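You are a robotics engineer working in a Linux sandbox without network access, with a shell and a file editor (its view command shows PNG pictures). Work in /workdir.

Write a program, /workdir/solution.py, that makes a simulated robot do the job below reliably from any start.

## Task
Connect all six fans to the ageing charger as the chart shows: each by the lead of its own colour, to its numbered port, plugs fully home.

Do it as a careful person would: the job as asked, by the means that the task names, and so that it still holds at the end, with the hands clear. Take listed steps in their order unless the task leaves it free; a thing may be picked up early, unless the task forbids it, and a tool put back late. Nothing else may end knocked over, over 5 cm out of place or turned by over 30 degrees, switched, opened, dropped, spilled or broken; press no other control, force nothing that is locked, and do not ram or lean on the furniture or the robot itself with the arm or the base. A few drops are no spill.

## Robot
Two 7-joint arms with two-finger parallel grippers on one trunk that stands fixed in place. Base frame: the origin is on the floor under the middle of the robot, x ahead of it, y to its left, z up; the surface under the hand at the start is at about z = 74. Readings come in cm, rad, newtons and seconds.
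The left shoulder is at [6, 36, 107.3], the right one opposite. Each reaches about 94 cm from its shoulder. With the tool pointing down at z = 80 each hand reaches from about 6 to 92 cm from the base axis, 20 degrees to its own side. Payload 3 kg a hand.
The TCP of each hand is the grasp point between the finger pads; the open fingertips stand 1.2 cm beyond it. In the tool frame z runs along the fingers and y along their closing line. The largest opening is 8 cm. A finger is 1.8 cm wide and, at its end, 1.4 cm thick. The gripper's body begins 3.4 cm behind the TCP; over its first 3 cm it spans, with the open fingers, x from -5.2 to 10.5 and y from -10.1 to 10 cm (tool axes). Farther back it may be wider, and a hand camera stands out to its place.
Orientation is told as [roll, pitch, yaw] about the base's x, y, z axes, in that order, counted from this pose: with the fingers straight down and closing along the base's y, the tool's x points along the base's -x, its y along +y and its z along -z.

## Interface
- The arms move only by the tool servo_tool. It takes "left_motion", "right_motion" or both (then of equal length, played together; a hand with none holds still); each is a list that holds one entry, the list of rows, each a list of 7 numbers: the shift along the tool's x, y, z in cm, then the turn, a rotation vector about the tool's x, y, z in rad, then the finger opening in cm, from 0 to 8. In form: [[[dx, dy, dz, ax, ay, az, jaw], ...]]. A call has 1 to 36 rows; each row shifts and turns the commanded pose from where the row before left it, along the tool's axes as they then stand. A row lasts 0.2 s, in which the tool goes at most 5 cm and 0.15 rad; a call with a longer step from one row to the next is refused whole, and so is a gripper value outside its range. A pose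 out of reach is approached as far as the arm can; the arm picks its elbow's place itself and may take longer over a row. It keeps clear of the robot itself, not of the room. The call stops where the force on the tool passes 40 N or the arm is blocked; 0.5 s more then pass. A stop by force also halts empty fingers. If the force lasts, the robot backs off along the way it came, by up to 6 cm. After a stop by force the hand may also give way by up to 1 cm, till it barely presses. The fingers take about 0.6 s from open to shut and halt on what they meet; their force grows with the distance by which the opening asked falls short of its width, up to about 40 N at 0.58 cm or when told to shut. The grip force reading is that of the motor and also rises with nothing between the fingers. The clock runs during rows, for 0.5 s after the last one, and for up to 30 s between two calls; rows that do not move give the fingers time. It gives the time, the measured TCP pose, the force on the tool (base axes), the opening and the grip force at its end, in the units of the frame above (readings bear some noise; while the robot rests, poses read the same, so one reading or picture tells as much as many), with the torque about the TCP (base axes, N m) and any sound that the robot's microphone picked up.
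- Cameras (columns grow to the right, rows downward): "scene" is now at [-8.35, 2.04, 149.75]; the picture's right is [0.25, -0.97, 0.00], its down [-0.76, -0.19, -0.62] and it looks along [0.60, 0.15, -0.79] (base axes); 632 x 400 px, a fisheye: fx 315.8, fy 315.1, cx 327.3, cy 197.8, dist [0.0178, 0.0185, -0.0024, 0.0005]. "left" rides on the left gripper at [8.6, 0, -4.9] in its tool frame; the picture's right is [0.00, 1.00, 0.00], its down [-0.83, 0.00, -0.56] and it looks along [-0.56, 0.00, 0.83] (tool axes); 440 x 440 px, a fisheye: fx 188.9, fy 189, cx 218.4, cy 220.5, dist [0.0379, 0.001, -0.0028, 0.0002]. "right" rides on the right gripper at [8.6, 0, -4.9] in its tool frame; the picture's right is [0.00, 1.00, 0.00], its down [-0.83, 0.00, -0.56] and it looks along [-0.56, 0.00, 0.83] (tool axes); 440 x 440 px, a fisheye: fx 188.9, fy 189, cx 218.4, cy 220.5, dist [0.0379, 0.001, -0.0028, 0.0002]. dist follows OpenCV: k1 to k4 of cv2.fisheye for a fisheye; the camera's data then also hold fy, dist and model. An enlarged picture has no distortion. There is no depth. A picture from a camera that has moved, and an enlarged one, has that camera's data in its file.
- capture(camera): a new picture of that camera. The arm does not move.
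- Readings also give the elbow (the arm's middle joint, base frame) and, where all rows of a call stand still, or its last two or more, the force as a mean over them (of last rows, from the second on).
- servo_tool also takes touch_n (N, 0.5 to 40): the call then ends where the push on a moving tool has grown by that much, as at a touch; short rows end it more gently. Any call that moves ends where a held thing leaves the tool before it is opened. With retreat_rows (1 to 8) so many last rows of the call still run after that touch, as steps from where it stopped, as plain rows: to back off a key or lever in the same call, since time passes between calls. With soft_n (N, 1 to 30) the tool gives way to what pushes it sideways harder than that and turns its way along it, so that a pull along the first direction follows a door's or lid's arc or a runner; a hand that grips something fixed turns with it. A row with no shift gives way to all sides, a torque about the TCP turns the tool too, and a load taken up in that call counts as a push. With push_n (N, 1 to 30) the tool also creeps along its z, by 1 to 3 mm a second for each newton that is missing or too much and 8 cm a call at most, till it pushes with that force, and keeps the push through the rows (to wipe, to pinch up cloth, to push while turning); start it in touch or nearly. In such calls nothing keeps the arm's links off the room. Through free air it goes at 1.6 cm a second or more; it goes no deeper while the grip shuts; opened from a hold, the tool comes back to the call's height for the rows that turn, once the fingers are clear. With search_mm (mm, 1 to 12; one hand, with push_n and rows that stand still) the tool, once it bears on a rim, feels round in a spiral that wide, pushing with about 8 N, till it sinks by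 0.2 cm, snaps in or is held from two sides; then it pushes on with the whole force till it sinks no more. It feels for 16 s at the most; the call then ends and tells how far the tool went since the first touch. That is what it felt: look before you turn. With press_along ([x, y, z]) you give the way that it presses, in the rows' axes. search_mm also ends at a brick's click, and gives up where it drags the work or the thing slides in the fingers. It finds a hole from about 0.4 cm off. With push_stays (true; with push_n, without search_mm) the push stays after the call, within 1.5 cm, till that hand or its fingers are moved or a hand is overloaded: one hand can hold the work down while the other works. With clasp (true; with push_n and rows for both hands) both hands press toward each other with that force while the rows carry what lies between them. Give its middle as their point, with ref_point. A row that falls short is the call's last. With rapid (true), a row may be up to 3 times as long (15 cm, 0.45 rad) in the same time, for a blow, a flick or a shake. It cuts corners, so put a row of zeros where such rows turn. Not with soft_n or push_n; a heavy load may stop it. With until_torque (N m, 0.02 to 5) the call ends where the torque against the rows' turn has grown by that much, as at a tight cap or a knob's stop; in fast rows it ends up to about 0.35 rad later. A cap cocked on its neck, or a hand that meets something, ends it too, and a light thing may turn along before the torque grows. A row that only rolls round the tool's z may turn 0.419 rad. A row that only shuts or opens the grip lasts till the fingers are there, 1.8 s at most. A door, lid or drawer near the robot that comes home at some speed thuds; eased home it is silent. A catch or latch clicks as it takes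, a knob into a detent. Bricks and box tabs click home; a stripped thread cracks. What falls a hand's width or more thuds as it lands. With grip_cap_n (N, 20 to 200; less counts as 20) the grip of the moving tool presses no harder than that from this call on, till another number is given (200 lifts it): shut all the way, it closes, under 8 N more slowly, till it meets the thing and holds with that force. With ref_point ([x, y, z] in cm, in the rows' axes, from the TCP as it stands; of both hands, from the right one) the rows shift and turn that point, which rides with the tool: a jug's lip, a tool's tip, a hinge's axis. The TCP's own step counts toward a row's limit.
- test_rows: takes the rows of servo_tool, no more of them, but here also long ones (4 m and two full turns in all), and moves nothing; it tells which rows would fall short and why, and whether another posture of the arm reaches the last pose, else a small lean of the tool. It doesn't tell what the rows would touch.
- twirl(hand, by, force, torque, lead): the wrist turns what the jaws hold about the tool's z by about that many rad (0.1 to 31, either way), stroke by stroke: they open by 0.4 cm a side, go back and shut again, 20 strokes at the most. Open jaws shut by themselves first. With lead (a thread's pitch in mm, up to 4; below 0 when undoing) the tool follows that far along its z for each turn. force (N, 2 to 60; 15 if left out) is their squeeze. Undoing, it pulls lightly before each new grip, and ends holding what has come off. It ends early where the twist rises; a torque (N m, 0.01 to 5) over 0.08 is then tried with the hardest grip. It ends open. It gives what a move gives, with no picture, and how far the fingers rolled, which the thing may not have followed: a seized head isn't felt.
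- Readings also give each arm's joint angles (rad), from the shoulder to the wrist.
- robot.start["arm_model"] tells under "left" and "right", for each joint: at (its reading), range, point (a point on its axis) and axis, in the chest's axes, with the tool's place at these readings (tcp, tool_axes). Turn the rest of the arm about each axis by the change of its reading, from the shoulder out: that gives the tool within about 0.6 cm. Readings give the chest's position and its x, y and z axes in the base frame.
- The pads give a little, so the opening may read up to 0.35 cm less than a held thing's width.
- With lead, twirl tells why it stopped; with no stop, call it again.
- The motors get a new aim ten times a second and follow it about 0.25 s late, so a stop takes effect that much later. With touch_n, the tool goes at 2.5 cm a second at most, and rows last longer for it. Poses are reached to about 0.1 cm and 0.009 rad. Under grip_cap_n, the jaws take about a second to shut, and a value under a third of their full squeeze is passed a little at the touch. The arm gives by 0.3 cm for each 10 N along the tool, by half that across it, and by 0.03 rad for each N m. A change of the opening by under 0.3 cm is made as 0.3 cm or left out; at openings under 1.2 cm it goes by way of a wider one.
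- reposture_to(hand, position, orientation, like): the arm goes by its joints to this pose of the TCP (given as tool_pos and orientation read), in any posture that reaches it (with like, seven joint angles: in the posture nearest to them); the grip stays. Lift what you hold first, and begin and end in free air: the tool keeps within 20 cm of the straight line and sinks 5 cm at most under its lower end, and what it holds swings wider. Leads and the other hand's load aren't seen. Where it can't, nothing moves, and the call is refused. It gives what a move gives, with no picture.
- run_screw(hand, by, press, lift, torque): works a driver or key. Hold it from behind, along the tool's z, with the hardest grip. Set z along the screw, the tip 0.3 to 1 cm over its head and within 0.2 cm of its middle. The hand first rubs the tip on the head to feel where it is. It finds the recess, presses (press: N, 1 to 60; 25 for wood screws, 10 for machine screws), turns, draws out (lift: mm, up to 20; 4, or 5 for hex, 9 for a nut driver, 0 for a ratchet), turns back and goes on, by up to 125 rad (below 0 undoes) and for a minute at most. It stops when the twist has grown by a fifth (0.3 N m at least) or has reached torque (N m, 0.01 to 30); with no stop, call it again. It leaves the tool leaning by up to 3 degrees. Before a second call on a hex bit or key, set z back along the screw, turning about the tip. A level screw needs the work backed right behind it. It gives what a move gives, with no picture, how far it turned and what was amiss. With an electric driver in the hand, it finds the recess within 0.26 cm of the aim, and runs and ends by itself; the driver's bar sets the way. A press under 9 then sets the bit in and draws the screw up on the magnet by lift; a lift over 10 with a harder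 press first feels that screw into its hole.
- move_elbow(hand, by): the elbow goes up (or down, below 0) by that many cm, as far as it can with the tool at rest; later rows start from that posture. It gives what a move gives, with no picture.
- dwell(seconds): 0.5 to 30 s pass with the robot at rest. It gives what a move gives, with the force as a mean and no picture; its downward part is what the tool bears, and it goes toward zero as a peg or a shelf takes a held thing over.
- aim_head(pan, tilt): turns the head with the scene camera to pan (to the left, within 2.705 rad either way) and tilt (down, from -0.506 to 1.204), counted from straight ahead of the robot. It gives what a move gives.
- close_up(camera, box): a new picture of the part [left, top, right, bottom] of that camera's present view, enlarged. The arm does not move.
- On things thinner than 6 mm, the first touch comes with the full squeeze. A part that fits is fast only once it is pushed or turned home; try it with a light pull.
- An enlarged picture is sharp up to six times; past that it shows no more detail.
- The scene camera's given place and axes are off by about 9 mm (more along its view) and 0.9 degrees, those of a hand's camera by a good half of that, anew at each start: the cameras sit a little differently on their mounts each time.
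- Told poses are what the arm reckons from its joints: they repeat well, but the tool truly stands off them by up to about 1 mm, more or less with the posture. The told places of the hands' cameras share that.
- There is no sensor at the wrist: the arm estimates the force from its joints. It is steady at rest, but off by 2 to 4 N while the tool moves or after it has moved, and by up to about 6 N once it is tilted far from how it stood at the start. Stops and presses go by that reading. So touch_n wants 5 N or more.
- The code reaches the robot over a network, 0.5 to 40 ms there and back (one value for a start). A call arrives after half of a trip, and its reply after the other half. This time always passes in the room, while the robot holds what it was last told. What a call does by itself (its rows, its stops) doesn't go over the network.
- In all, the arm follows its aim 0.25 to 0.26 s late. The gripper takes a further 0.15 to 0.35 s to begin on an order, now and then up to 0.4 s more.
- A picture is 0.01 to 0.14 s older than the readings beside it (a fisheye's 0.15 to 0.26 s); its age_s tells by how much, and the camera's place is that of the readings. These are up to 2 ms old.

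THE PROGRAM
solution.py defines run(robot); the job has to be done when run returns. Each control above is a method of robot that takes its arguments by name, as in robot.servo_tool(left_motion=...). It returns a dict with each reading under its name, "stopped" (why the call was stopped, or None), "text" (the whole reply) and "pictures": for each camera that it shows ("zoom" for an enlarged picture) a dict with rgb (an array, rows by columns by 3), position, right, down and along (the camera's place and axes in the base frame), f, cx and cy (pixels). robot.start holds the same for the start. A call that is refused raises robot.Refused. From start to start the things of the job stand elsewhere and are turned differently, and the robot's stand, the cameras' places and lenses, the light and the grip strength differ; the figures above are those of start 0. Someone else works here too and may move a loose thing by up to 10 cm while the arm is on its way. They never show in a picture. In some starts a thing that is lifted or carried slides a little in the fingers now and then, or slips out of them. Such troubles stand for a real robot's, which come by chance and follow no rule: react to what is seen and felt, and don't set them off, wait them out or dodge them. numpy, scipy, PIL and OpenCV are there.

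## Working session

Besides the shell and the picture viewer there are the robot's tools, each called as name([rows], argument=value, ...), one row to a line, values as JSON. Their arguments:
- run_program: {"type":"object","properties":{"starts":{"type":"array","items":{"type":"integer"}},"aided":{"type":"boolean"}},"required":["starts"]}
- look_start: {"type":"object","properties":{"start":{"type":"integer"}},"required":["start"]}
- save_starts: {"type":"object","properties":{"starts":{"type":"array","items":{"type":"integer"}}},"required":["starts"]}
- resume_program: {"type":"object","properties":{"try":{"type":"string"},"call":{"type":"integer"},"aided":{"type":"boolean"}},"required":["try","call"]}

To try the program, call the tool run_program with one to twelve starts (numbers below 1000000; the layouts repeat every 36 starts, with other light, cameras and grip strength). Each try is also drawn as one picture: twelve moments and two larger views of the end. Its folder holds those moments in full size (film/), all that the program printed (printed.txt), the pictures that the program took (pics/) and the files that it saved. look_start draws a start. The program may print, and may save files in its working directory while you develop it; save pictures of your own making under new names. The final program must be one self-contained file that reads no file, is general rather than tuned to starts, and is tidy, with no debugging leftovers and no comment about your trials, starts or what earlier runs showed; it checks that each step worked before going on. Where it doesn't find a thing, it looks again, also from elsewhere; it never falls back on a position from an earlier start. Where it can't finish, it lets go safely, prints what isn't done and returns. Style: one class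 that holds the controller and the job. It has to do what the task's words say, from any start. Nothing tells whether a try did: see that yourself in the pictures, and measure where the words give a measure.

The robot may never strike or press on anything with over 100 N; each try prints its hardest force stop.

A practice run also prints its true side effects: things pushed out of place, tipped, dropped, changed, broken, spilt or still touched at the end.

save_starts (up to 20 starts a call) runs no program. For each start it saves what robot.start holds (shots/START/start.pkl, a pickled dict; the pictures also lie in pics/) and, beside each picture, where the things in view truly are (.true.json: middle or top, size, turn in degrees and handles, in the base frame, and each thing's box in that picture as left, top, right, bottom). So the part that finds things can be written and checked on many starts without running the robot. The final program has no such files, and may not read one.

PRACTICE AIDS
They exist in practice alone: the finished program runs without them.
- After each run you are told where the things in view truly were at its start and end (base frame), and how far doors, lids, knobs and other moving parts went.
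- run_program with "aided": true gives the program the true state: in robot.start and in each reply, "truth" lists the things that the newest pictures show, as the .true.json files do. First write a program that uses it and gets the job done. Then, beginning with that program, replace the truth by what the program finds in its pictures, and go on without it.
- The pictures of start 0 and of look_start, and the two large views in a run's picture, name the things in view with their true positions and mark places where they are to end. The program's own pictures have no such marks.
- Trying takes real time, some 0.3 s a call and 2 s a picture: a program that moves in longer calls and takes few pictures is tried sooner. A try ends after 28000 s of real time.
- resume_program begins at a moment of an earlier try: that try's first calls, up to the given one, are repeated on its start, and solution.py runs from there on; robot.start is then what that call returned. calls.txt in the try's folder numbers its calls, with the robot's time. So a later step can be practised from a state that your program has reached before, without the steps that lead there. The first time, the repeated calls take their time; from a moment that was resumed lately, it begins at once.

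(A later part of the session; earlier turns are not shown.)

```bash
cd /workdir && cat src/00_head.py src/10_arms.py
```

```text
"""Connects six fans to the ageing charger, as the chart behind it shows.

Lengths are in cm. Poses are 4 x 4 matrices with x ahead, y to the left and z up:
the bench's origin lies on the table under the middle of the charger's face, a hand's at its
TCP, a port's in its mouth and a plug's in the middle of its body, with x toward the metal.
"""
import collections
import contextlib
import functools
import itertools

import cv2
import numpy as np
from scipy import ndimage
from scipy.optimize import least_squares, linear_sum_assignment
from scipy.spatial.transform import Rotation

# The robot
HANDS = ("left", "right")
SIDE = {"left": 1, "right": -1}
TOOL_AXES = np.diag([-1.0, 1.0, -1.0])
FINGER_TIP, FINGER_WIDTH, FINGER_THICKNESS, PAD_TOP = 1.2, 1.8, 1.65, 0.6
WRIST_REACH, WRIST_RANGE = 70.5, (-3.0, 1.9)
TABLE_Z = 74.0

# The leads: the wide plug goes into the charger, the narrow one into the fan
ENDS = ("wide", "narrow")
PLUG_SIZE = {"wide": (2.6, 1.6, 0.8), "narrow": (2.35, 1.2, 0.65)}
ROUNDING = 0.15
METAL = {"wide": 0.9, "narrow": 0.65}
LEAD_COLOURS = {"blue": (0.8, 1.3, 1.85), "yellow": (2.4, 2.0, 0.58), "green": (0.8, 1.55, 1.1),
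                "purple": (1.38, 1.02, 1.7), "white": (2.5, 2.35, 2.2), "pink": (2.2, 1.33, 1.5)}
COLOURS = tuple(LEAD_COLOURS)

# The bench, in its own axes, and the chart's digits as 5 x 8 patterns of ink
PORT_SIZE = {"wide": (1.33, 0.58), "narrow": (0.96, 0.38)}
RECESS = {"wide": 0.0, "narrow": 0.15}
CHARGER_PORTS = [(0.0, y, 4.0) for y in (7.5, 4.5, 1.5, -1.5, -4.5, -7.5)]
FAN_PORTS = [(0.0, y, 5.0) for y in (28.5, 21.5, 14.5, -14.5, -21.5, -28.5)]
FAN_COLOURS = {"blue": (0.95, 1.01, 1.04), "yellow": (1.24, 1.08, 0.67), "green": (0.94, 1.08, 0.99),
               "purple": (1.01, 0.96, 1.03), "white": (1.04, 1.0, 0.96), "pink": (1.19, 0.91, 0.9)}
CHART_X = 15.0
DIGITS = ("15982 99993 24994 02995 02996 01898 01899 01799", "49960 99794 98395 22594 02980 18920 49854 69999",
          "49961 99695 33496 00993 11497 79199 59799 17994", "18981 29991 39891 58593 86593 98896 66798 00295",
          "99992 89662 79651 69796 23198 79289 59798 16884", "48861 88694 98152 99772 79797 79298 59698 17994")

# Looking: the head's (pan, tilt), a hand camera's (distance, bearing, elevation), and labels of pixels
HEAD_VIEWS = ((0.0, 0.8), (0.3, 0.75), (-0.3, 0.75), (0.0, 0.55), (0.0, 1.0))
CHARGER_VIEWS = ((30, 0, 0.7), (23, -0.2, 0.7), (18, 0.4, 0.65), (15, -0.2, 1.0), (18, -0.9, 0.65),
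                 (27, -0.3, 0.8), (21, 0.1, 0.55), (25, 0.3, 0.6))
RACK_VIEWS = ((17, 0, 0.6), (20, -0.3, 0.6), (14, 0.2, 0.7))
BARE, ITSELF, UNSEEN = -1, -2, -3
CELL = 0.12

# Handling: heights over the table, grips, the (roll, height) that tips a cable off a finger, and patience
SAFE_HEIGHT, CARRY_HEIGHT, LAY_HEIGHT = 10.5, 8.0, 1.4
LOW_TIP, HIGH_TIP = 0.12, 0.42
REAR_HOLD = -1.8
ON_EDGE = 0.65
SKEWS = (0, 0.15, -0.15, 0.3, -0.3, 0.6, -0.6, 0.85, -0.85, 1.1, -1.1)
TIPS = ((0.8, 11), (1.1, 13), (1.3, 14), (1.3, 17))
STILL = 4
ATTEMPTS, ROUNDS = 16, 12


def pose(x=0.0, y=0.0, z=0.0, roll=0.0, pitch=0.0, yaw=0.0):
    matrix = np.eye(4)
    matrix[:3, :3] = Rotation.from_euler("xyz", [roll, pitch, yaw]).as_matrix()
    matrix[:3, 3] = x, y, z
    return matrix


def angles(matrix):
    return Rotation.from_matrix(matrix[:3, :3]).as_euler("xyz")


def placed(matrix, points):
    return np.asarray(points, float) @ matrix[:3, :3].T + matrix[:3, 3]


def inverse(matrix):
    return np.linalg.inv(matrix)


def lifted(matrix, height):
    """The pose, raised to at least that height over the table."""
    return pose(z=max(0, TABLE_Z + height - matrix[2, 3])) @ matrix


def levelled(matrix, height):
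    """The pose, set upright at that height over the table."""
    return pose(*matrix[:2, 3], TABLE_Z + height, yaw=angles(matrix)[2])


def grid(*axes):
    return np.stack(np.meshgrid(*axes, indexing="ij"), -1)


class ChargerJob:
    def __init__(self, robot):
        self.robot = robot
        self.state = robot.start
        self.aim = {hand: self.hand_pose(hand) for hand in HANDS}
        self.jaw = {hand: 8.0 for hand in HANDS}
        self.snapped = self.in_doubt = False
        self.shoulders = {hand: np.add(robot.start["chest position"], robot.start["arm_model"][hand]["point"][0])
                          for hand in HANDS}
        self.posture = {hand: [float(angle) for angle in robot.start[hand + "_joint angles"]] for hand in HANDS}
        self.lens = {hand: robot.start["pictures"][hand] for hand in HANDS}
        self.mount = {hand: inverse(self.aim[hand]) @ self.told_pose(self.lens[hand]) for hand in HANDS}
        self.mount_error = {camera: np.eye(4) for camera in HANDS + ("scene",)}
        self.balance = {camera: np.ones(3, np.float32) for camera in self.mount_error}
        self.bench = None
        self.benches = {}
        self.ports = {}
        self.plugs = {}
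        self.seated = set()
        self.barred = collections.defaultdict(list)
        self.attempts = collections.Counter()
        self.missed = collections.defaultdict(list)
        self.awkward = collections.defaultdict(list)
        self.presses = collections.Counter()
        self.toppled = set()
        self.unable = {}
        self.slack = {}
        self.chart = {}
        self.active = None

    # ---------------------------------------------------------------- arms

    def call(self, control, **arguments):
        self.state = getattr(self.robot, control)(**arguments)
        self.snapped |= "snap" in str(self.state.get("heard"))
        self.in_doubt |= "pop" in str(self.state.get("heard"))
        return self.state["stopped"]

    def hand_pose(self, hand):
        return pose(*self.state[hand + "_tool_pos"], *self.state[hand + "_orientation"])

    def force(self, hand):
        return np.array(self.state[hand + "_ft_force"])

    def rows(self, hand, targets, step, turn):
        """The rows that lead through the poses; a wide turn goes the way round that the wrist allows."""
        here, rows, targets = self.aim[hand].copy(), [], list(targets)
        while targets:
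            turning = (self.wrist_angle(hand, targets[0]) - self.wrist_angle(hand, here)) * SIDE[hand]
            detour = pose(*here[:3, 3], *angles(here) + [0, 0, np.sign(turning)])
            target = detour if abs(turning) > 2 else targets.pop(0)
            shift = target[:3, 3] - here[:3, 3]
            spin = Rotation.from_matrix(here[:3, :3].T @ target[:3, :3]).as_rotvec()
            count = int(max(1, np.ceil(np.linalg.norm(shift) / step), np.ceil(np.linalg.norm(spin) / turn)))
            axes = here[:3, :3]
            for _ in range(count):
                rows.append([*(TOOL_AXES @ axes.T @ shift / count), *(TOOL_AXES @ spin / count), self.jaw[hand]])
                axes = axes @ Rotation.from_rotvec(spin / count).as_matrix()
            here = target
        return [[float(value) for value in row] for row in rows]

    def move(self, hand, *targets, jaw=None, step=4.8, turn=0.145, settle=0, pressing=False, **options):
        """Moves through the poses; returns why it was stopped, or None."""
        if jaw is not None:
            self.jaw[hand] = float(np.clip(jaw, 0, 8))
        rows = self.rows(hand, targets, step, turn) + [[0.0] * 6 + [self.jaw[hand]]] * settle
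        for first in range(0, len(rows), 36):
            stopped = self.call("servo_tool", **{hand + "_motion": [rows[first:first + 36]]}, **options)
            if stopped:
                if "blocked" in stopped:
                    self.call("move_elbow", hand=hand, by=20)
                self.aim[hand] = self.hand_pose(hand)
                return stopped
        if targets:
            self.aim[hand] = targets[-1]
        if pressing or self.arrived(hand):
            return None
        self.call("dwell", seconds=1)
        if self.arrived(hand):
            return None
        self.note("fell short", hand, (inverse(self.aim[hand]) @ self.hand_pose(hand))[:3, 3], angles(inverse(self.aim[hand]) @ self.hand_pose(hand)), self.force(hand))
        self.aim[hand] = self.hand_pose(hand)
        return "fell short"

    def arrived(self, hand):
        off = inverse(self.aim[hand]) @ self.hand_pose(hand)
        return np.linalg.norm(off[:3, 3]) < 0.85 and np.linalg.norm(angles(off)) < 0.04

    def overreach(self, hand, target):
        """By how much the wrist would have to go beyond its easy reach for this pose."""
        x, y, z = placed(inverse(target), self.shoulders[hand]) - [0, 0, 20.7]
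        return np.hypot(np.hypot(x, y) - 8.8, z) - WRIST_REACH

    def wrist_angle(self, hand, target):
        """The angle of the arm's last joint that gives the hand this heading."""
        x, y, _ = target[:3, 3] - self.shoulders[hand]
        least = np.mean(WRIST_RANGE) - np.pi
        return ((angles(target)[2] - np.arctan2(y, x)) * SIDE[hand] - least) % (2 * np.pi) + least

    def wrist_turns(self, hand, target):
        return WRIST_RANGE[0] < self.wrist_angle(hand, target) < WRIST_RANGE[1]

    def within_reach(self, hand, target):
        """The pose, drawn toward the arm's own side of the trunk as far as its reach asks."""
        while self.overreach(hand, target) > 0 and target[0, 3] > 30:
            target = pose(-0.4, 0.2 * SIDE[hand]) @ target
        return target

    def set_jaw(self, hand, opening):
        self.move(hand, jaw=opening, settle=1, pressing=True)
        return self.state[hand + "_grip_width"]

    def ease_open(self, hand, opening):
        """Opens the fingers in small steps; returns why they were stopped, or None."""
        width = self.state[hand + "_grip_width"]
        for step in np.linspace(width, opening, max(1, int((opening - width) / 0.45)) + 1)[1:]:
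            if stopped := self.move(hand, jaw=step, settle=1, pressing=True):
                return stopped
        return None

    def raised(self, hand, height):
        return lifted(self.aim[hand], height)

    def travel(self, hand, target, height):
        """Rises and goes through free air to a pose, in a new posture if need be; returns whether it got near."""
        def near():
            off = inverse(target) @ self.hand_pose(hand)
            return np.linalg.norm(off[:3, 3]) < 8 and np.linalg.norm(angles(off)) < 0.3

        stopped = self.move(hand, self.raised(hand, height), target, settle=STILL)
        if stopped and "limit" in stopped:
            raise RuntimeError(f"the {hand} hand met something")
        if not near():
            target = lifted(target, 20)
            self.move(hand, self.raised(hand, 20))
            with contextlib.suppress(self.robot.Refused):
                self.call("reposture_to", hand=hand, position=target[:3, 3].tolist(),
                          orientation=angles(target).tolist(), like=self.posture[hand])
                self.aim[hand] = self.hand_pose(hand)
        self.aim[hand] = pose(*(self.hand_pose(hand) - self.aim[hand])[:3, 3] / 2) @ self.aim[hand]
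        return near()

    def park(self, hand):
        if not self.travel(hand, pose(44, 47 * SIDE[hand], TABLE_Z + 26), 17):
            raise RuntimeError(f"the {hand} arm can't make way")
        if self.active == hand:
            self.active = None

    def use(self, hand):
        if self.active not in (None, hand):
            self.park(self.active)
        self.active = hand
        self.bench = self.benches.get(hand, self.bench)

    # ---------------------------------------------------------------- cameras

    @staticmethod
    def told_pose(picture):
        matrix = np.eye(4)
        axes = np.array([picture["right"], picture["down"], picture["along"]], float).T
        matrix[:3, :3] = Rotation.from_matrix(axes).as_matrix()
        matrix[:3, 3] = picture["position"]
        return matrix

    def as_view(self, camera, picture):
        view = dict(picture, camera=camera, told=self.told_pose(picture))
        view["pose"] = view["told"] @ self.mount_error[camera]
        if camera in HANDS:
            view["hand"] = view["told"] @ inverse(self.mount[camera])
        return view

    def capture(self, camera):
        return self.as_view(camera, self.robot.capture(camera=camera)["pictures"][camera])

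    def close_up(self, camera, points, whole=None):
        """An enlarged view of the part of the room that holds these points."""
        if whole is None:
            whole = dict(self.lens[camera], pose=self.hand_pose(camera) @ self.mount[camera] @ self.mount_error[camera])
        pixels = self.project(whole, np.reshape(points, (-1, 3)))
        size = np.array(whole["rgb"].shape[1::-1])
        low = np.clip(np.floor(pixels.min(0)), 0, size - 24)
        high = np.clip(np.ceil(pixels.max(0)), low + 23, size - 1)
        reply = self.robot.close_up(camera=camera, box=[int(value) for value in (*low, *high)])
        return self.as_view(camera, reply["pictures"]["zoom"])

    @staticmethod
    def project(view, points):
        local = (np.asarray(points, float) - view["pose"][:3, 3]) @ view["pose"][:3, :3]
        if view.get("model") == "fisheye":
            across = np.maximum(np.linalg.norm(local[..., :2], axis=-1), 1e-9)
            angle = np.arctan2(across, local[..., 2])
            scale = angle * np.polyval([*view["dist"][::-1], 1], angle ** 2) / across
        else:
            scale = 1 / np.maximum(local[..., 2], 1e-3)
        return local[..., :2] * scale[..., None] * [view["f"], view.get("fy", view["f"])] + [view["cx"], view["cy"]]

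    @staticmethod
    def on_plane(view, pixels, point, normal):
        """Where the rays through these pixels of an enlarged view meet a plane."""
        pixels = np.asarray(pixels, float)
        local = np.concatenate([(pixels - [view["cx"], view["cy"]]) / view["f"], np.ones_like(pixels[..., :1])], -1)
        rays, origin = local @ view["pose"][:3, :3].T, view["pose"][:3, 3]
        return origin + rays * (((point - origin) @ normal) / (rays @ normal))[..., None]

    @staticmethod
    def sample(image, pixels, outside=0.0):
        pixels = np.asarray(pixels, np.float32)
        flat = pixels.reshape(-1, pixels.shape[-2], 2)
        values = cv2.remap(image, flat[..., 0], flat[..., 1], cv2.INTER_LINEAR, borderValue=(outside,) * 3)
        return values.reshape(pixels.shape[:-1] + image.shape[2:])

    def seen_at(self, view, points, image=None, outside=0.0):
        image = view["rgb"].astype(np.float32) if image is None else image
        return self.sample(image, self.project(view, points), outside)

    @staticmethod
    def box(frame, xs, ys, zs):
        return placed(frame, grid(xs, ys, zs).reshape(-1, 3))
```

```bash
cd /workdir && cat src/20_survey.py src/30_find.py
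```

```text
    # ---------------------------------------------------------------- the bench

    def on_bench(self, points):
        return placed(inverse(self.bench), points)

    def drawn_back(self, target, distance):
        """The pose, that much farther from the bench's face."""
        return pose(*-distance * self.bench[:3, 0]) @ target

    def find_racks(self, view):
        """The bench's rough pose, from the two wooden racks either side of the charger."""
        xs, ys, cell = np.arange(25, 115, 0.5), np.arange(-70, 70, 0.5), 0.5
        rgb = self.seen_at(view, grid(xs, ys, [TABLE_Z + 3.0])[:, :, 0]) + 4
        table = np.median(rgb[(xs > 45) & (xs < 85)][:, np.abs(ys) < 45], (0, 1))
        red, green, blue = np.moveaxis(rgb / table, -1, 0)
        wood = np.clip((0.7 - blue / red) / 0.2, 0, 1) * np.clip((0.92 - green / red) / 0.12, 0, 1) * (green > blue)
        offsets = grid(np.arange(-25, 25.1, cell), np.arange(-45, 45.1, cell), [0.0])[:, :, 0]
        best = (0.12, None)
        for yaw in np.radians(np.arange(-24, 25, 2)):
            ahead, aside, _ = np.moveaxis(np.abs(placed(pose(x=-4.5) @ pose(yaw=-yaw), offsets)), -1, 0)
            racks = (ahead < 7.5) & (aside > 10.5) & (aside < 32.5)
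            around = (ahead < 12) & (aside < 37) & ~racks
            template = (racks / racks.sum() - around / around.sum()).astype(np.float32)
            score = cv2.filter2D(wood, -1, template, borderType=cv2.BORDER_CONSTANT)
            i, j = np.unravel_index(score.argmax(), score.shape)
            if score[i, j] > best[0]:
                best = (score[i, j], pose(xs[i], ys[j], TABLE_Z, yaw=yaw))
        return best[1]

    @staticmethod
    def dark_marks(bright, size, share):
        """Label picture and boxes (left, top, width, height, area) of the marks darker than their ground."""
        ground = cv2.morphologyEx(cv2.GaussianBlur(bright, (0, 0), 1), cv2.MORPH_CLOSE, np.ones((size, size)))
        _, labels, boxes, _ = cv2.connectedComponentsWithStats((bright < share * ground).astype(np.uint8))
        return labels, boxes

    @staticmethod
    def match_colours(samples, palette):
        """Names six samples of colour after a palette, each name once."""
        def tints(colours):
            logs = np.log(np.array(colours, float) + 0.05)
            logs -= logs.mean(0)
            logs -= logs.mean(1, keepdims=True)
            return logs / np.linalg.norm(logs)

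        gaps = np.linalg.norm(tints(samples)[:, None] - tints([palette[colour] for colour in COLOURS]), axis=2)
        return [COLOURS[index] for index in linear_sum_assignment(gaps ** 2)[1]]

    def read_chart(self, view):
        """The port number for each colour: each ruled line of the chart joins a swatch to a digit."""
        cell = 0.06
        points = placed(self.bench, grid([CHART_X], np.arange(26, -26, -cell), np.arange(36, 4, -cell))[0])
        rgb = np.ascontiguousarray(self.seen_at(view, points).transpose(1, 0, 2))
        labels, boxes = self.dark_marks(rgb.mean(2), 31, 0.7)
        lines = sorted((box for box in boxes if 7 < box[2] * cell < 14 and box[3] * cell < 0.9), key=lambda box: box[1])
        swatches, glyphs = [], []
        for left, top, width, height, _ in lines:
            row, column = top + height // 2, int(left - 1.31 * width)
            digits = [(index, box) for index, box in enumerate(boxes) if 0.1 < (box[0] - left - width) / width < 0.5
                      and abs(box[1] + box[3] / 2 - row) * cell < 0.9 and 1.5 < box[3] * cell < 3.5]
            if len(digits) == 1 and column > 10:
                index, (x, y, w, h, _) = digits[0]
                ink = (labels[y:y + h, x:x + w] == index).astype(np.float32)
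                glyphs.append(cv2.resize(ink, (5, 8), interpolation=cv2.INTER_AREA).ravel())
                swatches.append(np.median(rgb[row - 8:row + 8, column - 10:column + 10], (0, 1)))
        if len(glyphs) != len(COLOURS):
            return None
        patterns = [[int(level) for level in digit.replace(" ", "")] for digit in DIGITS]
        likeness = np.corrcoef(glyphs, patterns)[:6, 6:]
        rows, numbers = linear_sum_assignment(-likeness)
        if likeness[rows, numbers].min() < 0.5:
            return None
        return dict(zip(self.match_colours(swatches, LEAD_COLOURS), (int(number) + 1 for number in numbers)))

    def find_bench(self):
        """Finds the racks and reads the chart with the head's camera."""
        for pan, tilt in HEAD_VIEWS:
            self.call("aim_head", pan=pan, tilt=tilt)
            view = self.capture("scene")
            self.bench = self.find_racks(view)
            if self.bench is not None:
                sheet = self.box(self.bench, [CHART_X], [-24, 24], [6, 34])
                self.chart = self.read_chart(self.close_up("scene", sheet, view))
                if self.chart:
                    return True
        return False

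    def viewpoint(self, hand, point, distance, bearing, elevation, slant=0.6):
        """A pose of the hand whose camera looks at a point, slant radians ahead of the fingers' way."""
        ray = pose(*point, yaw=angles(self.bench)[2] + bearing) @ pose(pitch=elevation)
        eye = ray @ pose(x=-distance, pitch=slant - np.pi / 2)
        return self.within_reach(hand, eye @ pose(*-(self.mount[hand] @ self.mount_error[hand])[:3, 3]))

    def brightness_at(self, view, points):
        return self.seen_at(view, points, view["rgb"].max(2).astype(np.float32), np.nan)

    def find_port_row(self, view):
        """Where six solid dark slots stand in an even row on the charger's face, from left to right."""
        cell, best = 0.04, (np.inf, [])
        for depth in range(-8, 9, 2):
            points = placed(self.bench, grid([depth], np.arange(17, -17, -cell), np.arange(0, 8, cell))[0])
            _, boxes = self.dark_marks(np.nan_to_num(self.brightness_at(view, points)), 35, 0.5)
            _, _, heights, widths, areas = (boxes * [1, 1, cell, cell, cell ** 2]).T
            solid = (np.abs(widths - 1.4) < 0.5) & (np.abs(heights - 0.65) < 0.3) & (areas > 0.7 * widths * heights)
            slots = boxes[solid, 1::-1] + boxes[solid, 3:1:-1] / 2
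            for first, last in itertools.permutations(slots, 2):
                gaps = np.linalg.norm(np.linspace(first, last, 6)[:, None] - slots, axis=2) * cell
                stretch = abs((last[0] - first[0]) * cell - 15)
                if gaps.min(1).max() < 0.3 and stretch < min(best[0], 3):
                    best = stretch, points[tuple(slots[gaps.argmin(1)].astype(int).T)]
        return best[1]

    def find_port(self, view, middle, kind, reach):
        """Looks on the bench's face for a port's dark mouth, within reach (sideways, upward) of a point."""
        cell, rim = 0.01, 8
        frame = pose(*middle, yaw=angles(self.bench)[2])
        half = np.round(np.array(PORT_SIZE[kind]) / 2 / cell).astype(int)
        span = np.round(np.array(reach) / cell).astype(int)
        ys, zs = (np.arange(-count, count + 1) * cell for count in half + span + rim)
        bright = self.brightness_at(view, placed(frame, grid([0.0], ys, zs)[0]))
        if not np.isfinite(bright).all():
            return None
        beyond = (np.abs(grid(*(np.arange(-count, count + 1) for count in half + rim))) - half).max(-1)
        ring, lining = beyond > 0, (beyond <= 0) & (beyond > -rim)
        template = (ring / ring.sum() - lining / lining.sum()).astype(np.float32)
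        score = cv2.matchTemplate(np.log(cv2.GaussianBlur(bright, (0, 0), 1.5) + 20), template, cv2.TM_CCORR)
        shift = np.array(np.unravel_index(score.argmax(), score.shape)) - span
        if score.max() < 0.15 or (np.abs(shift) >= span).any():
            return None
        return placed(frame, [0, *(shift * cell)])

    def adjust(self, hand, sightings):
        """Fits the bench's pose and the camera's seat on the hand to (view, ports, pixels) sightings."""
        def unpack(values):
            return self.bench @ pose(*values[:3], yaw=values[3]), pose(*values[4:10]), values[10:].reshape(-1, 3)

        def misses(values):
            bench, error, drifts = unpack(values)
            seen = [self.project(dict(view, pose=view["told"] @ error), placed(bench, ports) + drift) - pixels
                    for (view, ports, pixels), drift in zip(sightings, drifts)]
            priors = values[4:7] / 0.6, values[7:10] / 0.01, [(bench[2, 3] - TABLE_Z) / 0.03], drifts.ravel() / 0.05
            return np.concatenate([*priors, np.concatenate(seen).ravel() / 0.25])

        fit = least_squares(misses, np.zeros(10 + 3 * len(sightings)), loss="soft_l1", f_scale=2, x_scale="jac")
        self.bench, self.mount_error[hand], _ = unpack(fit.x)
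        return np.median(np.abs(fit.fun))

    def sight_ports(self, hand, ports, kind, sightings, *stand):
        """Looks at some ports from one place and, if it sees them, refines the fit; returns the view."""
        ports = np.array(ports)
        self.move(hand, self.viewpoint(hand, placed(self.bench, ports.mean(0)), *stand), jaw=8, settle=STILL)
        margin = (-2.0, 2.0) if sightings else (-8.0, 8.0)
        view = self.close_up(hand, [self.box(self.bench @ pose(*port), [0], margin, margin) for port in ports])
        guesses = self.find_port_row(view) if kind == "wide" else placed(self.bench, ports)
        found = [self.find_port(view, guess, kind, (0.5, 0.3)) for guess in guesses]
        seen = [index for index, point in enumerate(found) if point is not None]
        if len(seen) < 0.6 * len(ports):
            return None
        sightings.append((view, ports[seen], self.project(view, [found[index] for index in seen])))
        miss = self.adjust(hand, sightings)
        self.note("calibrate", hand, len(seen), miss, self.bench[:3, 3], angles(self.bench)[2], self.mount_error[hand][:3, 3], angles(self.mount_error[hand]))
        return view if miss < 3 else None

    def calibrate(self, hand):
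        """Places the bench and the hand's camera by the ports; returns the colours of the fans on that side."""
        side, sightings = SIDE[hand], []
        self.use(hand)
        for distance, bearing, elevation in CHARGER_VIEWS:
            if len(sightings) < 5:
                stand = distance if sightings else 30, bearing * side, elevation
                self.sight_ports(hand, CHARGER_PORTS, "wide", sightings, *stand)
        if len(sightings) < 3:
            return None
        ports = [port for port in FAN_PORTS if port[1] * side > 0]
        for distance, bearing, elevation in RACK_VIEWS:
            view = self.sight_ports(hand, ports, "narrow", sightings, distance, bearing * side, elevation)
            if view is not None:
                self.benches[hand] = self.bench
                self.read_table(view)
                faces = [self.box(self.bench @ pose(*port), [0], np.linspace(-0.9, 0.9, 10), np.linspace(-1.3, -0.7, 5))
                         for port in ports]
                return list(np.median(self.seen_at(view, np.array(faces)), 1) * self.balance[hand])
        return None

    def survey(self):
        """Finds the port that each plug belongs in."""
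        for hand in HANDS:
            self.park(hand)
        if not self.find_bench():
            return False
        fans = []
        for hand in HANDS:
            fans += self.calibrate(hand) or []
        if len(fans) < len(FAN_PORTS):
            return False
        for colour, port in zip(self.match_colours(fans, FAN_COLOURS), FAN_PORTS):
            self.ports[colour, "narrow"] = pose(*port)
            self.ports[colour, "wide"] = pose(*CHARGER_PORTS[self.chart[colour] - 1])
        self.note("fans", self.match_colours(fans, FAN_COLOURS), np.round(fans), self.chart)
        return True

    # ---------------------------------------------------------------- loose plugs

    def tints(self, view):
        """Each pixel's brightness, and its colour as a departure from the table's grey."""
        rgb = cv2.GaussianBlur(view["rgb"].astype(np.float32), (0, 0), 0.7) * self.balance[view["camera"]]
        bright = rgb.mean(2)
        return bright, (rgb - bright[..., None]) / (bright[..., None] + 6)

    @staticmethod
    def hue_match(tint, lit, colour):
        way = np.array(LEAD_COLOURS[colour]) / np.mean(LEAD_COLOURS[colour]) - 1
        along = tint @ way / np.linalg.norm(way)
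        across = np.sqrt(np.maximum((tint ** 2).sum(-1) - along ** 2, 0))
        share = along * lit / np.linalg.norm(way) / np.mean(LEAD_COLOURS[colour])
        match = np.clip((along - 1.5 * across - 0.06) / 0.1, 0, 1) * np.clip((share - 0.2) / 0.4, 0, 1)
        return match.astype(np.float32)

    def read_table(self, view):
        """Adds to a view of the table the masks of each lead's colour and of all that is not bare table."""
        rows, columns = view["rgb"].shape[:2]
        pixels = grid(np.arange(4, rows, 8), np.arange(4, columns, 8))[..., ::-1]
        ahead = self.on_bench(self.on_plane(view, pixels, self.bench[:3, 3], self.bench[:3, 2]))[..., 0]
        bare = (ahead > -33) & (ahead < -0.5)
        coarse = cv2.blur(view["rgb"].astype(np.float32), (4, 4))[4::8, 4::8]
        grey = np.median(coarse[bare] if bare.any() else coarse.reshape(-1, 3), 0) + 1
        self.balance[view["camera"]] = grey.mean() / grey
        bright, tint = self.tints(view)
        table = ndimage.percentile_filter(np.where(bare, coarse.mean(2), grey.mean()), 40, size=25)
        lit = bright / (cv2.resize(table, (columns, rows)) + 1)
        strength = np.linalg.norm(tint, axis=2)
        view["masks"] = {colour: self.hue_match(tint, lit, colour) for colour in COLOURS if colour != "white"}
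        view["masks"]["white"] = np.clip((lit - 1.25) / 0.35, 0, 1) * np.clip((0.24 - strength) / 0.08, 0, 1)
        view["clutter"] = np.maximum(np.clip((lit - 1.25) / 0.35, 0, 1), np.clip((strength - 0.12) / 0.1, 0, 1))
        return view

    def cover(self, view, plug, kind, margin, metal=False):
        """The pixels that a plug's body, or its metal, takes up."""
        length, width, height = np.array(PLUG_SIZE[kind]) / 2 + margin
        span = [length - 2 * margin, length + METAL[kind]] if metal else [-length, length]
        corners = self.project(view, self.box(plug, span, [-width, width], [-height, height]))
        hull = cv2.convexHull(np.clip(corners, -3000, 3000).round().astype(np.int32))
        return cv2.fillConvexPoly(np.zeros(view["rgb"].shape[:2], np.uint8), hull, 1) > 0

    def labels(self, view, plug, key):
        """What each pixel shows: a lead (by its colour's index), the bare table, or the plug at that pose itself."""
        masks = np.array([view["masks"][colour] for colour in COLOURS])
        label = np.where(masks.max(0) > 0.5, masks.argmax(0), BARE)
        label[self.cover(view, plug, key[1], 0.1) & np.isin(label, [BARE, COLOURS.index(key[0])])] = ITSELF
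        label[self.cover(view, plug, key[1], 0.1, metal=True) & (label == COLOURS.index("white"))] = ITSELF
        return label

    def loose_mask(self, view, colour):
        """The mask of a lead without its seated plugs; undecided where another lead may hide it."""
        mask = np.maximum(view["masks"][colour], 0.45 * np.max([view["masks"][other] for other in COLOURS], 0))
        for kind in ENDS:
            if (colour, kind) in self.seated:
                mask[self.cover(view, self.home((colour, kind)), kind, 0.4)] = 0
        return mask

    def top_view(self, views, layer, frame, xs, ys):
        """The mean of a mask of several views, laid out on a plane; below zero where none sees it."""
        points = placed(frame, grid(xs, ys, [0.0])[:, :, 0])
        layers = np.array([self.seen_at(view, points, layer(view), np.nan) for view in views])
        count = np.isfinite(layers).sum(0)
        return np.where(count > 0, np.nansum(layers, 0) / np.maximum(count, 1), -1).astype(np.float32)

    @staticmethod
    def stencil(kind, yaw, cell):
        length, width, _ = PLUG_SIZE[kind]
        span = np.arange(-int(3.2 / cell), int(3.2 / cell) + 1) * cell
        x, y, _ = np.moveaxis(placed(pose(yaw=-yaw), grid(span, span, [0.0])[:, :, 0]), -1, 0)
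        beyond = np.maximum(np.abs(x) - length / 2, np.abs(y) - width / 2)
        body = np.clip(0.5 - beyond / cell, 0, 1)
        tail = (x < -length / 2) & (x > -length / 2 - 1.6) & (np.abs(y) < 0.25)
        nose = (x > length / 2 + METAL[kind] + 0.2) & (x < 3.1) & (np.abs(y) < 0.3)
        margin = (1 - body) * (beyond < 0.45) * (np.abs(y) > np.where(x < 0, 0.4, width / 2))
        parts = (0.8, body), (0.2, tail), (-0.8, margin), (-0.2, nose)
        return sum(weight * part / part.sum() for weight, part in parts).astype(np.float32)

    def spot_plugs(self, views, colour, kinds, xs, ys, height=0.5):
        """The likeliest poses of these ends of a lead, within a patch of the bench's table."""
        cell, frame = xs[1] - xs[0], self.bench @ pose(z=height)
        mask = np.maximum(self.top_view(views, lambda view: self.loose_mask(view, colour), frame, xs, ys), 0)
        mask[xs > -0.4] = 0
        yaws = np.radians(np.arange(-180, 180, 8))
        scores = np.array([[cv2.filter2D(mask, -1, self.stencil(kind, yaw, cell), borderType=cv2.BORDER_CONSTANT)
                            for yaw in yaws] for kind in kinds])
        spots = placed(frame, grid(xs, ys, [0.0])[:, :, 0])

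        def near(point, radius):
            return np.linalg.norm((spots - point)[..., :2], axis=2) < radius

        best, blobs = scores.max(1) - 0.5, []
        for point in itertools.chain(*(self.missed[colour, kind] for kind in kinds)):
            best[:, near(point, 3.5)] *= 0.3
        while len(blobs) < len(kinds) and best.max() > 0:
            middle = spots[np.unravel_index(best.max(0).argmax(), mask.shape)]
            peaks = [np.unravel_index(np.where(near(middle, 0.6), layer, -2).argmax(), mask.shape) for layer in best]
            blobs.append([(best[index, i, j], frame @ pose(xs[i], ys[j], yaw=yaws[scores[index, :, i, j].argmax()]))
                          for index, (i, j) in enumerate(peaks)])
            _, plug = max(blobs[-1], key=lambda blob: blob[0])
            best[:, near(middle, 1.8) | near(placed(plug, [-2.4, 0, 0]), 1.1)] = -1
        if not blobs:
            return {}
        pairs = zip(*linear_sum_assignment([[-score for score, _ in blob] for blob in blobs]))
        return {(colour, kinds[index]): blobs[blob][index][1] for blob, index in pairs}

    def loose_ends(self, colour):
        return [kind for kind in ENDS if (colour, kind) not in self.seated]

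    def hover(self, hand, point):
        """Brings the hand's camera over a point, with the fingers well above the bench."""
        eye = self.on_bench(point)
        target = self.bench @ pose(min(eye[0], -5), *eye[1:], pitch=-0.1) @ pose(*-self.mount[hand][:3, 3])
        self.travel(hand, self.within_reach(hand, target), SAFE_HEIGHT)

    def look_over(self, hand):
        """Views of the table on the hand's side, from high up."""
        self.use(hand)
        self.hover(hand, placed(self.bench, [-17, 17 * SIDE[hand], 30]))
        patches = [self.box(self.bench, [-31, -15, 0], np.add(y, [-15, 0, 15]) * SIDE[hand], [0]) for y in (3, 30)]
        return [self.read_table(self.close_up(hand, patch)) for patch in patches]

    def map_leads(self, views):
        xs, ys = np.arange(-32, 0, 0.15), np.arange(-48, 48, 0.15)
        for colour in filter(self.loose_ends, COLOURS):
            self.plugs.update(self.spot_plugs(views, colour, self.loose_ends(colour), xs, ys))

    def look_at(self, hand, plug, offset, half, scale=1.0):
        """A close view of the table round a plug, from an offset along and across it."""
        spot = pose(*plug[:2, 3], TABLE_Z, yaw=np.clip(angles(plug)[2], -0.6, 0.6))
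        self.hover(hand, placed(spot, np.multiply([*offset, 15], scale)))
        middle, span = pose(*placed(levelled(plug, 0.5), [-1.5, 0, 0])), [-half * scale, half * scale]
        return self.read_table(self.close_up(hand, self.box(middle, span, span, [0])))

    def spot_near(self, view, key, half):
        middle = self.on_bench(self.plugs[key][:3, 3])
        span = np.arange(-half, half, 0.1 if half < 8 else 0.15)
        found = self.spot_plugs([view], key[0], self.loose_ends(key[0]), middle[0] + span, middle[1] + span)
        self.plugs.update(found)
        return key in found

    def home_in(self, key, scale):
        """Follows a plug with the camera till it is where it was expected; returns whether it is."""
        for _ in range(3):
            hand, expected = self.choose_hand(key), self.plugs[key]
            self.use(hand)
            if self.spot_near(self.look_at(hand, expected, (-2, 0), 7, scale), key, 7.5):
                if np.linalg.norm((self.plugs[key] - expected)[:2, 3]) < 2.5:
                    return True
            elif not self.spot_near(self.look_at(hand, expected, (-3.5, 0), 12, 1.3), key, 16):
                break
        return False

    def inspect(self, key):
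        """Looks at a plug from three places, from farther off if it was missed before; returns the views, or None."""
        scale = (1.0, 1.45, 1.2, 1.7)[len(self.missed[key]) % 4]
        if self.home_in(key, scale):
            views = [self.look_at(self.active, self.plugs[key], offset, 5.3 * scale ** 0.5, scale)
                     for offset in ((-2, 0), (-8, 7.5), (-8, -7.5))]
            self.plugs[key], share = self.fit_lying(views, self.plugs[key], key)
            self.note("inspect", key, self.active, share, self.on_bench(self.plugs[key][:3, 3]), angles(self.plugs[key]))
            if share > 0.45:
                self.missed[key].clear()
                return views
        self.missed[key].append(self.plugs.pop(key)[:3, 3])
        return None
```

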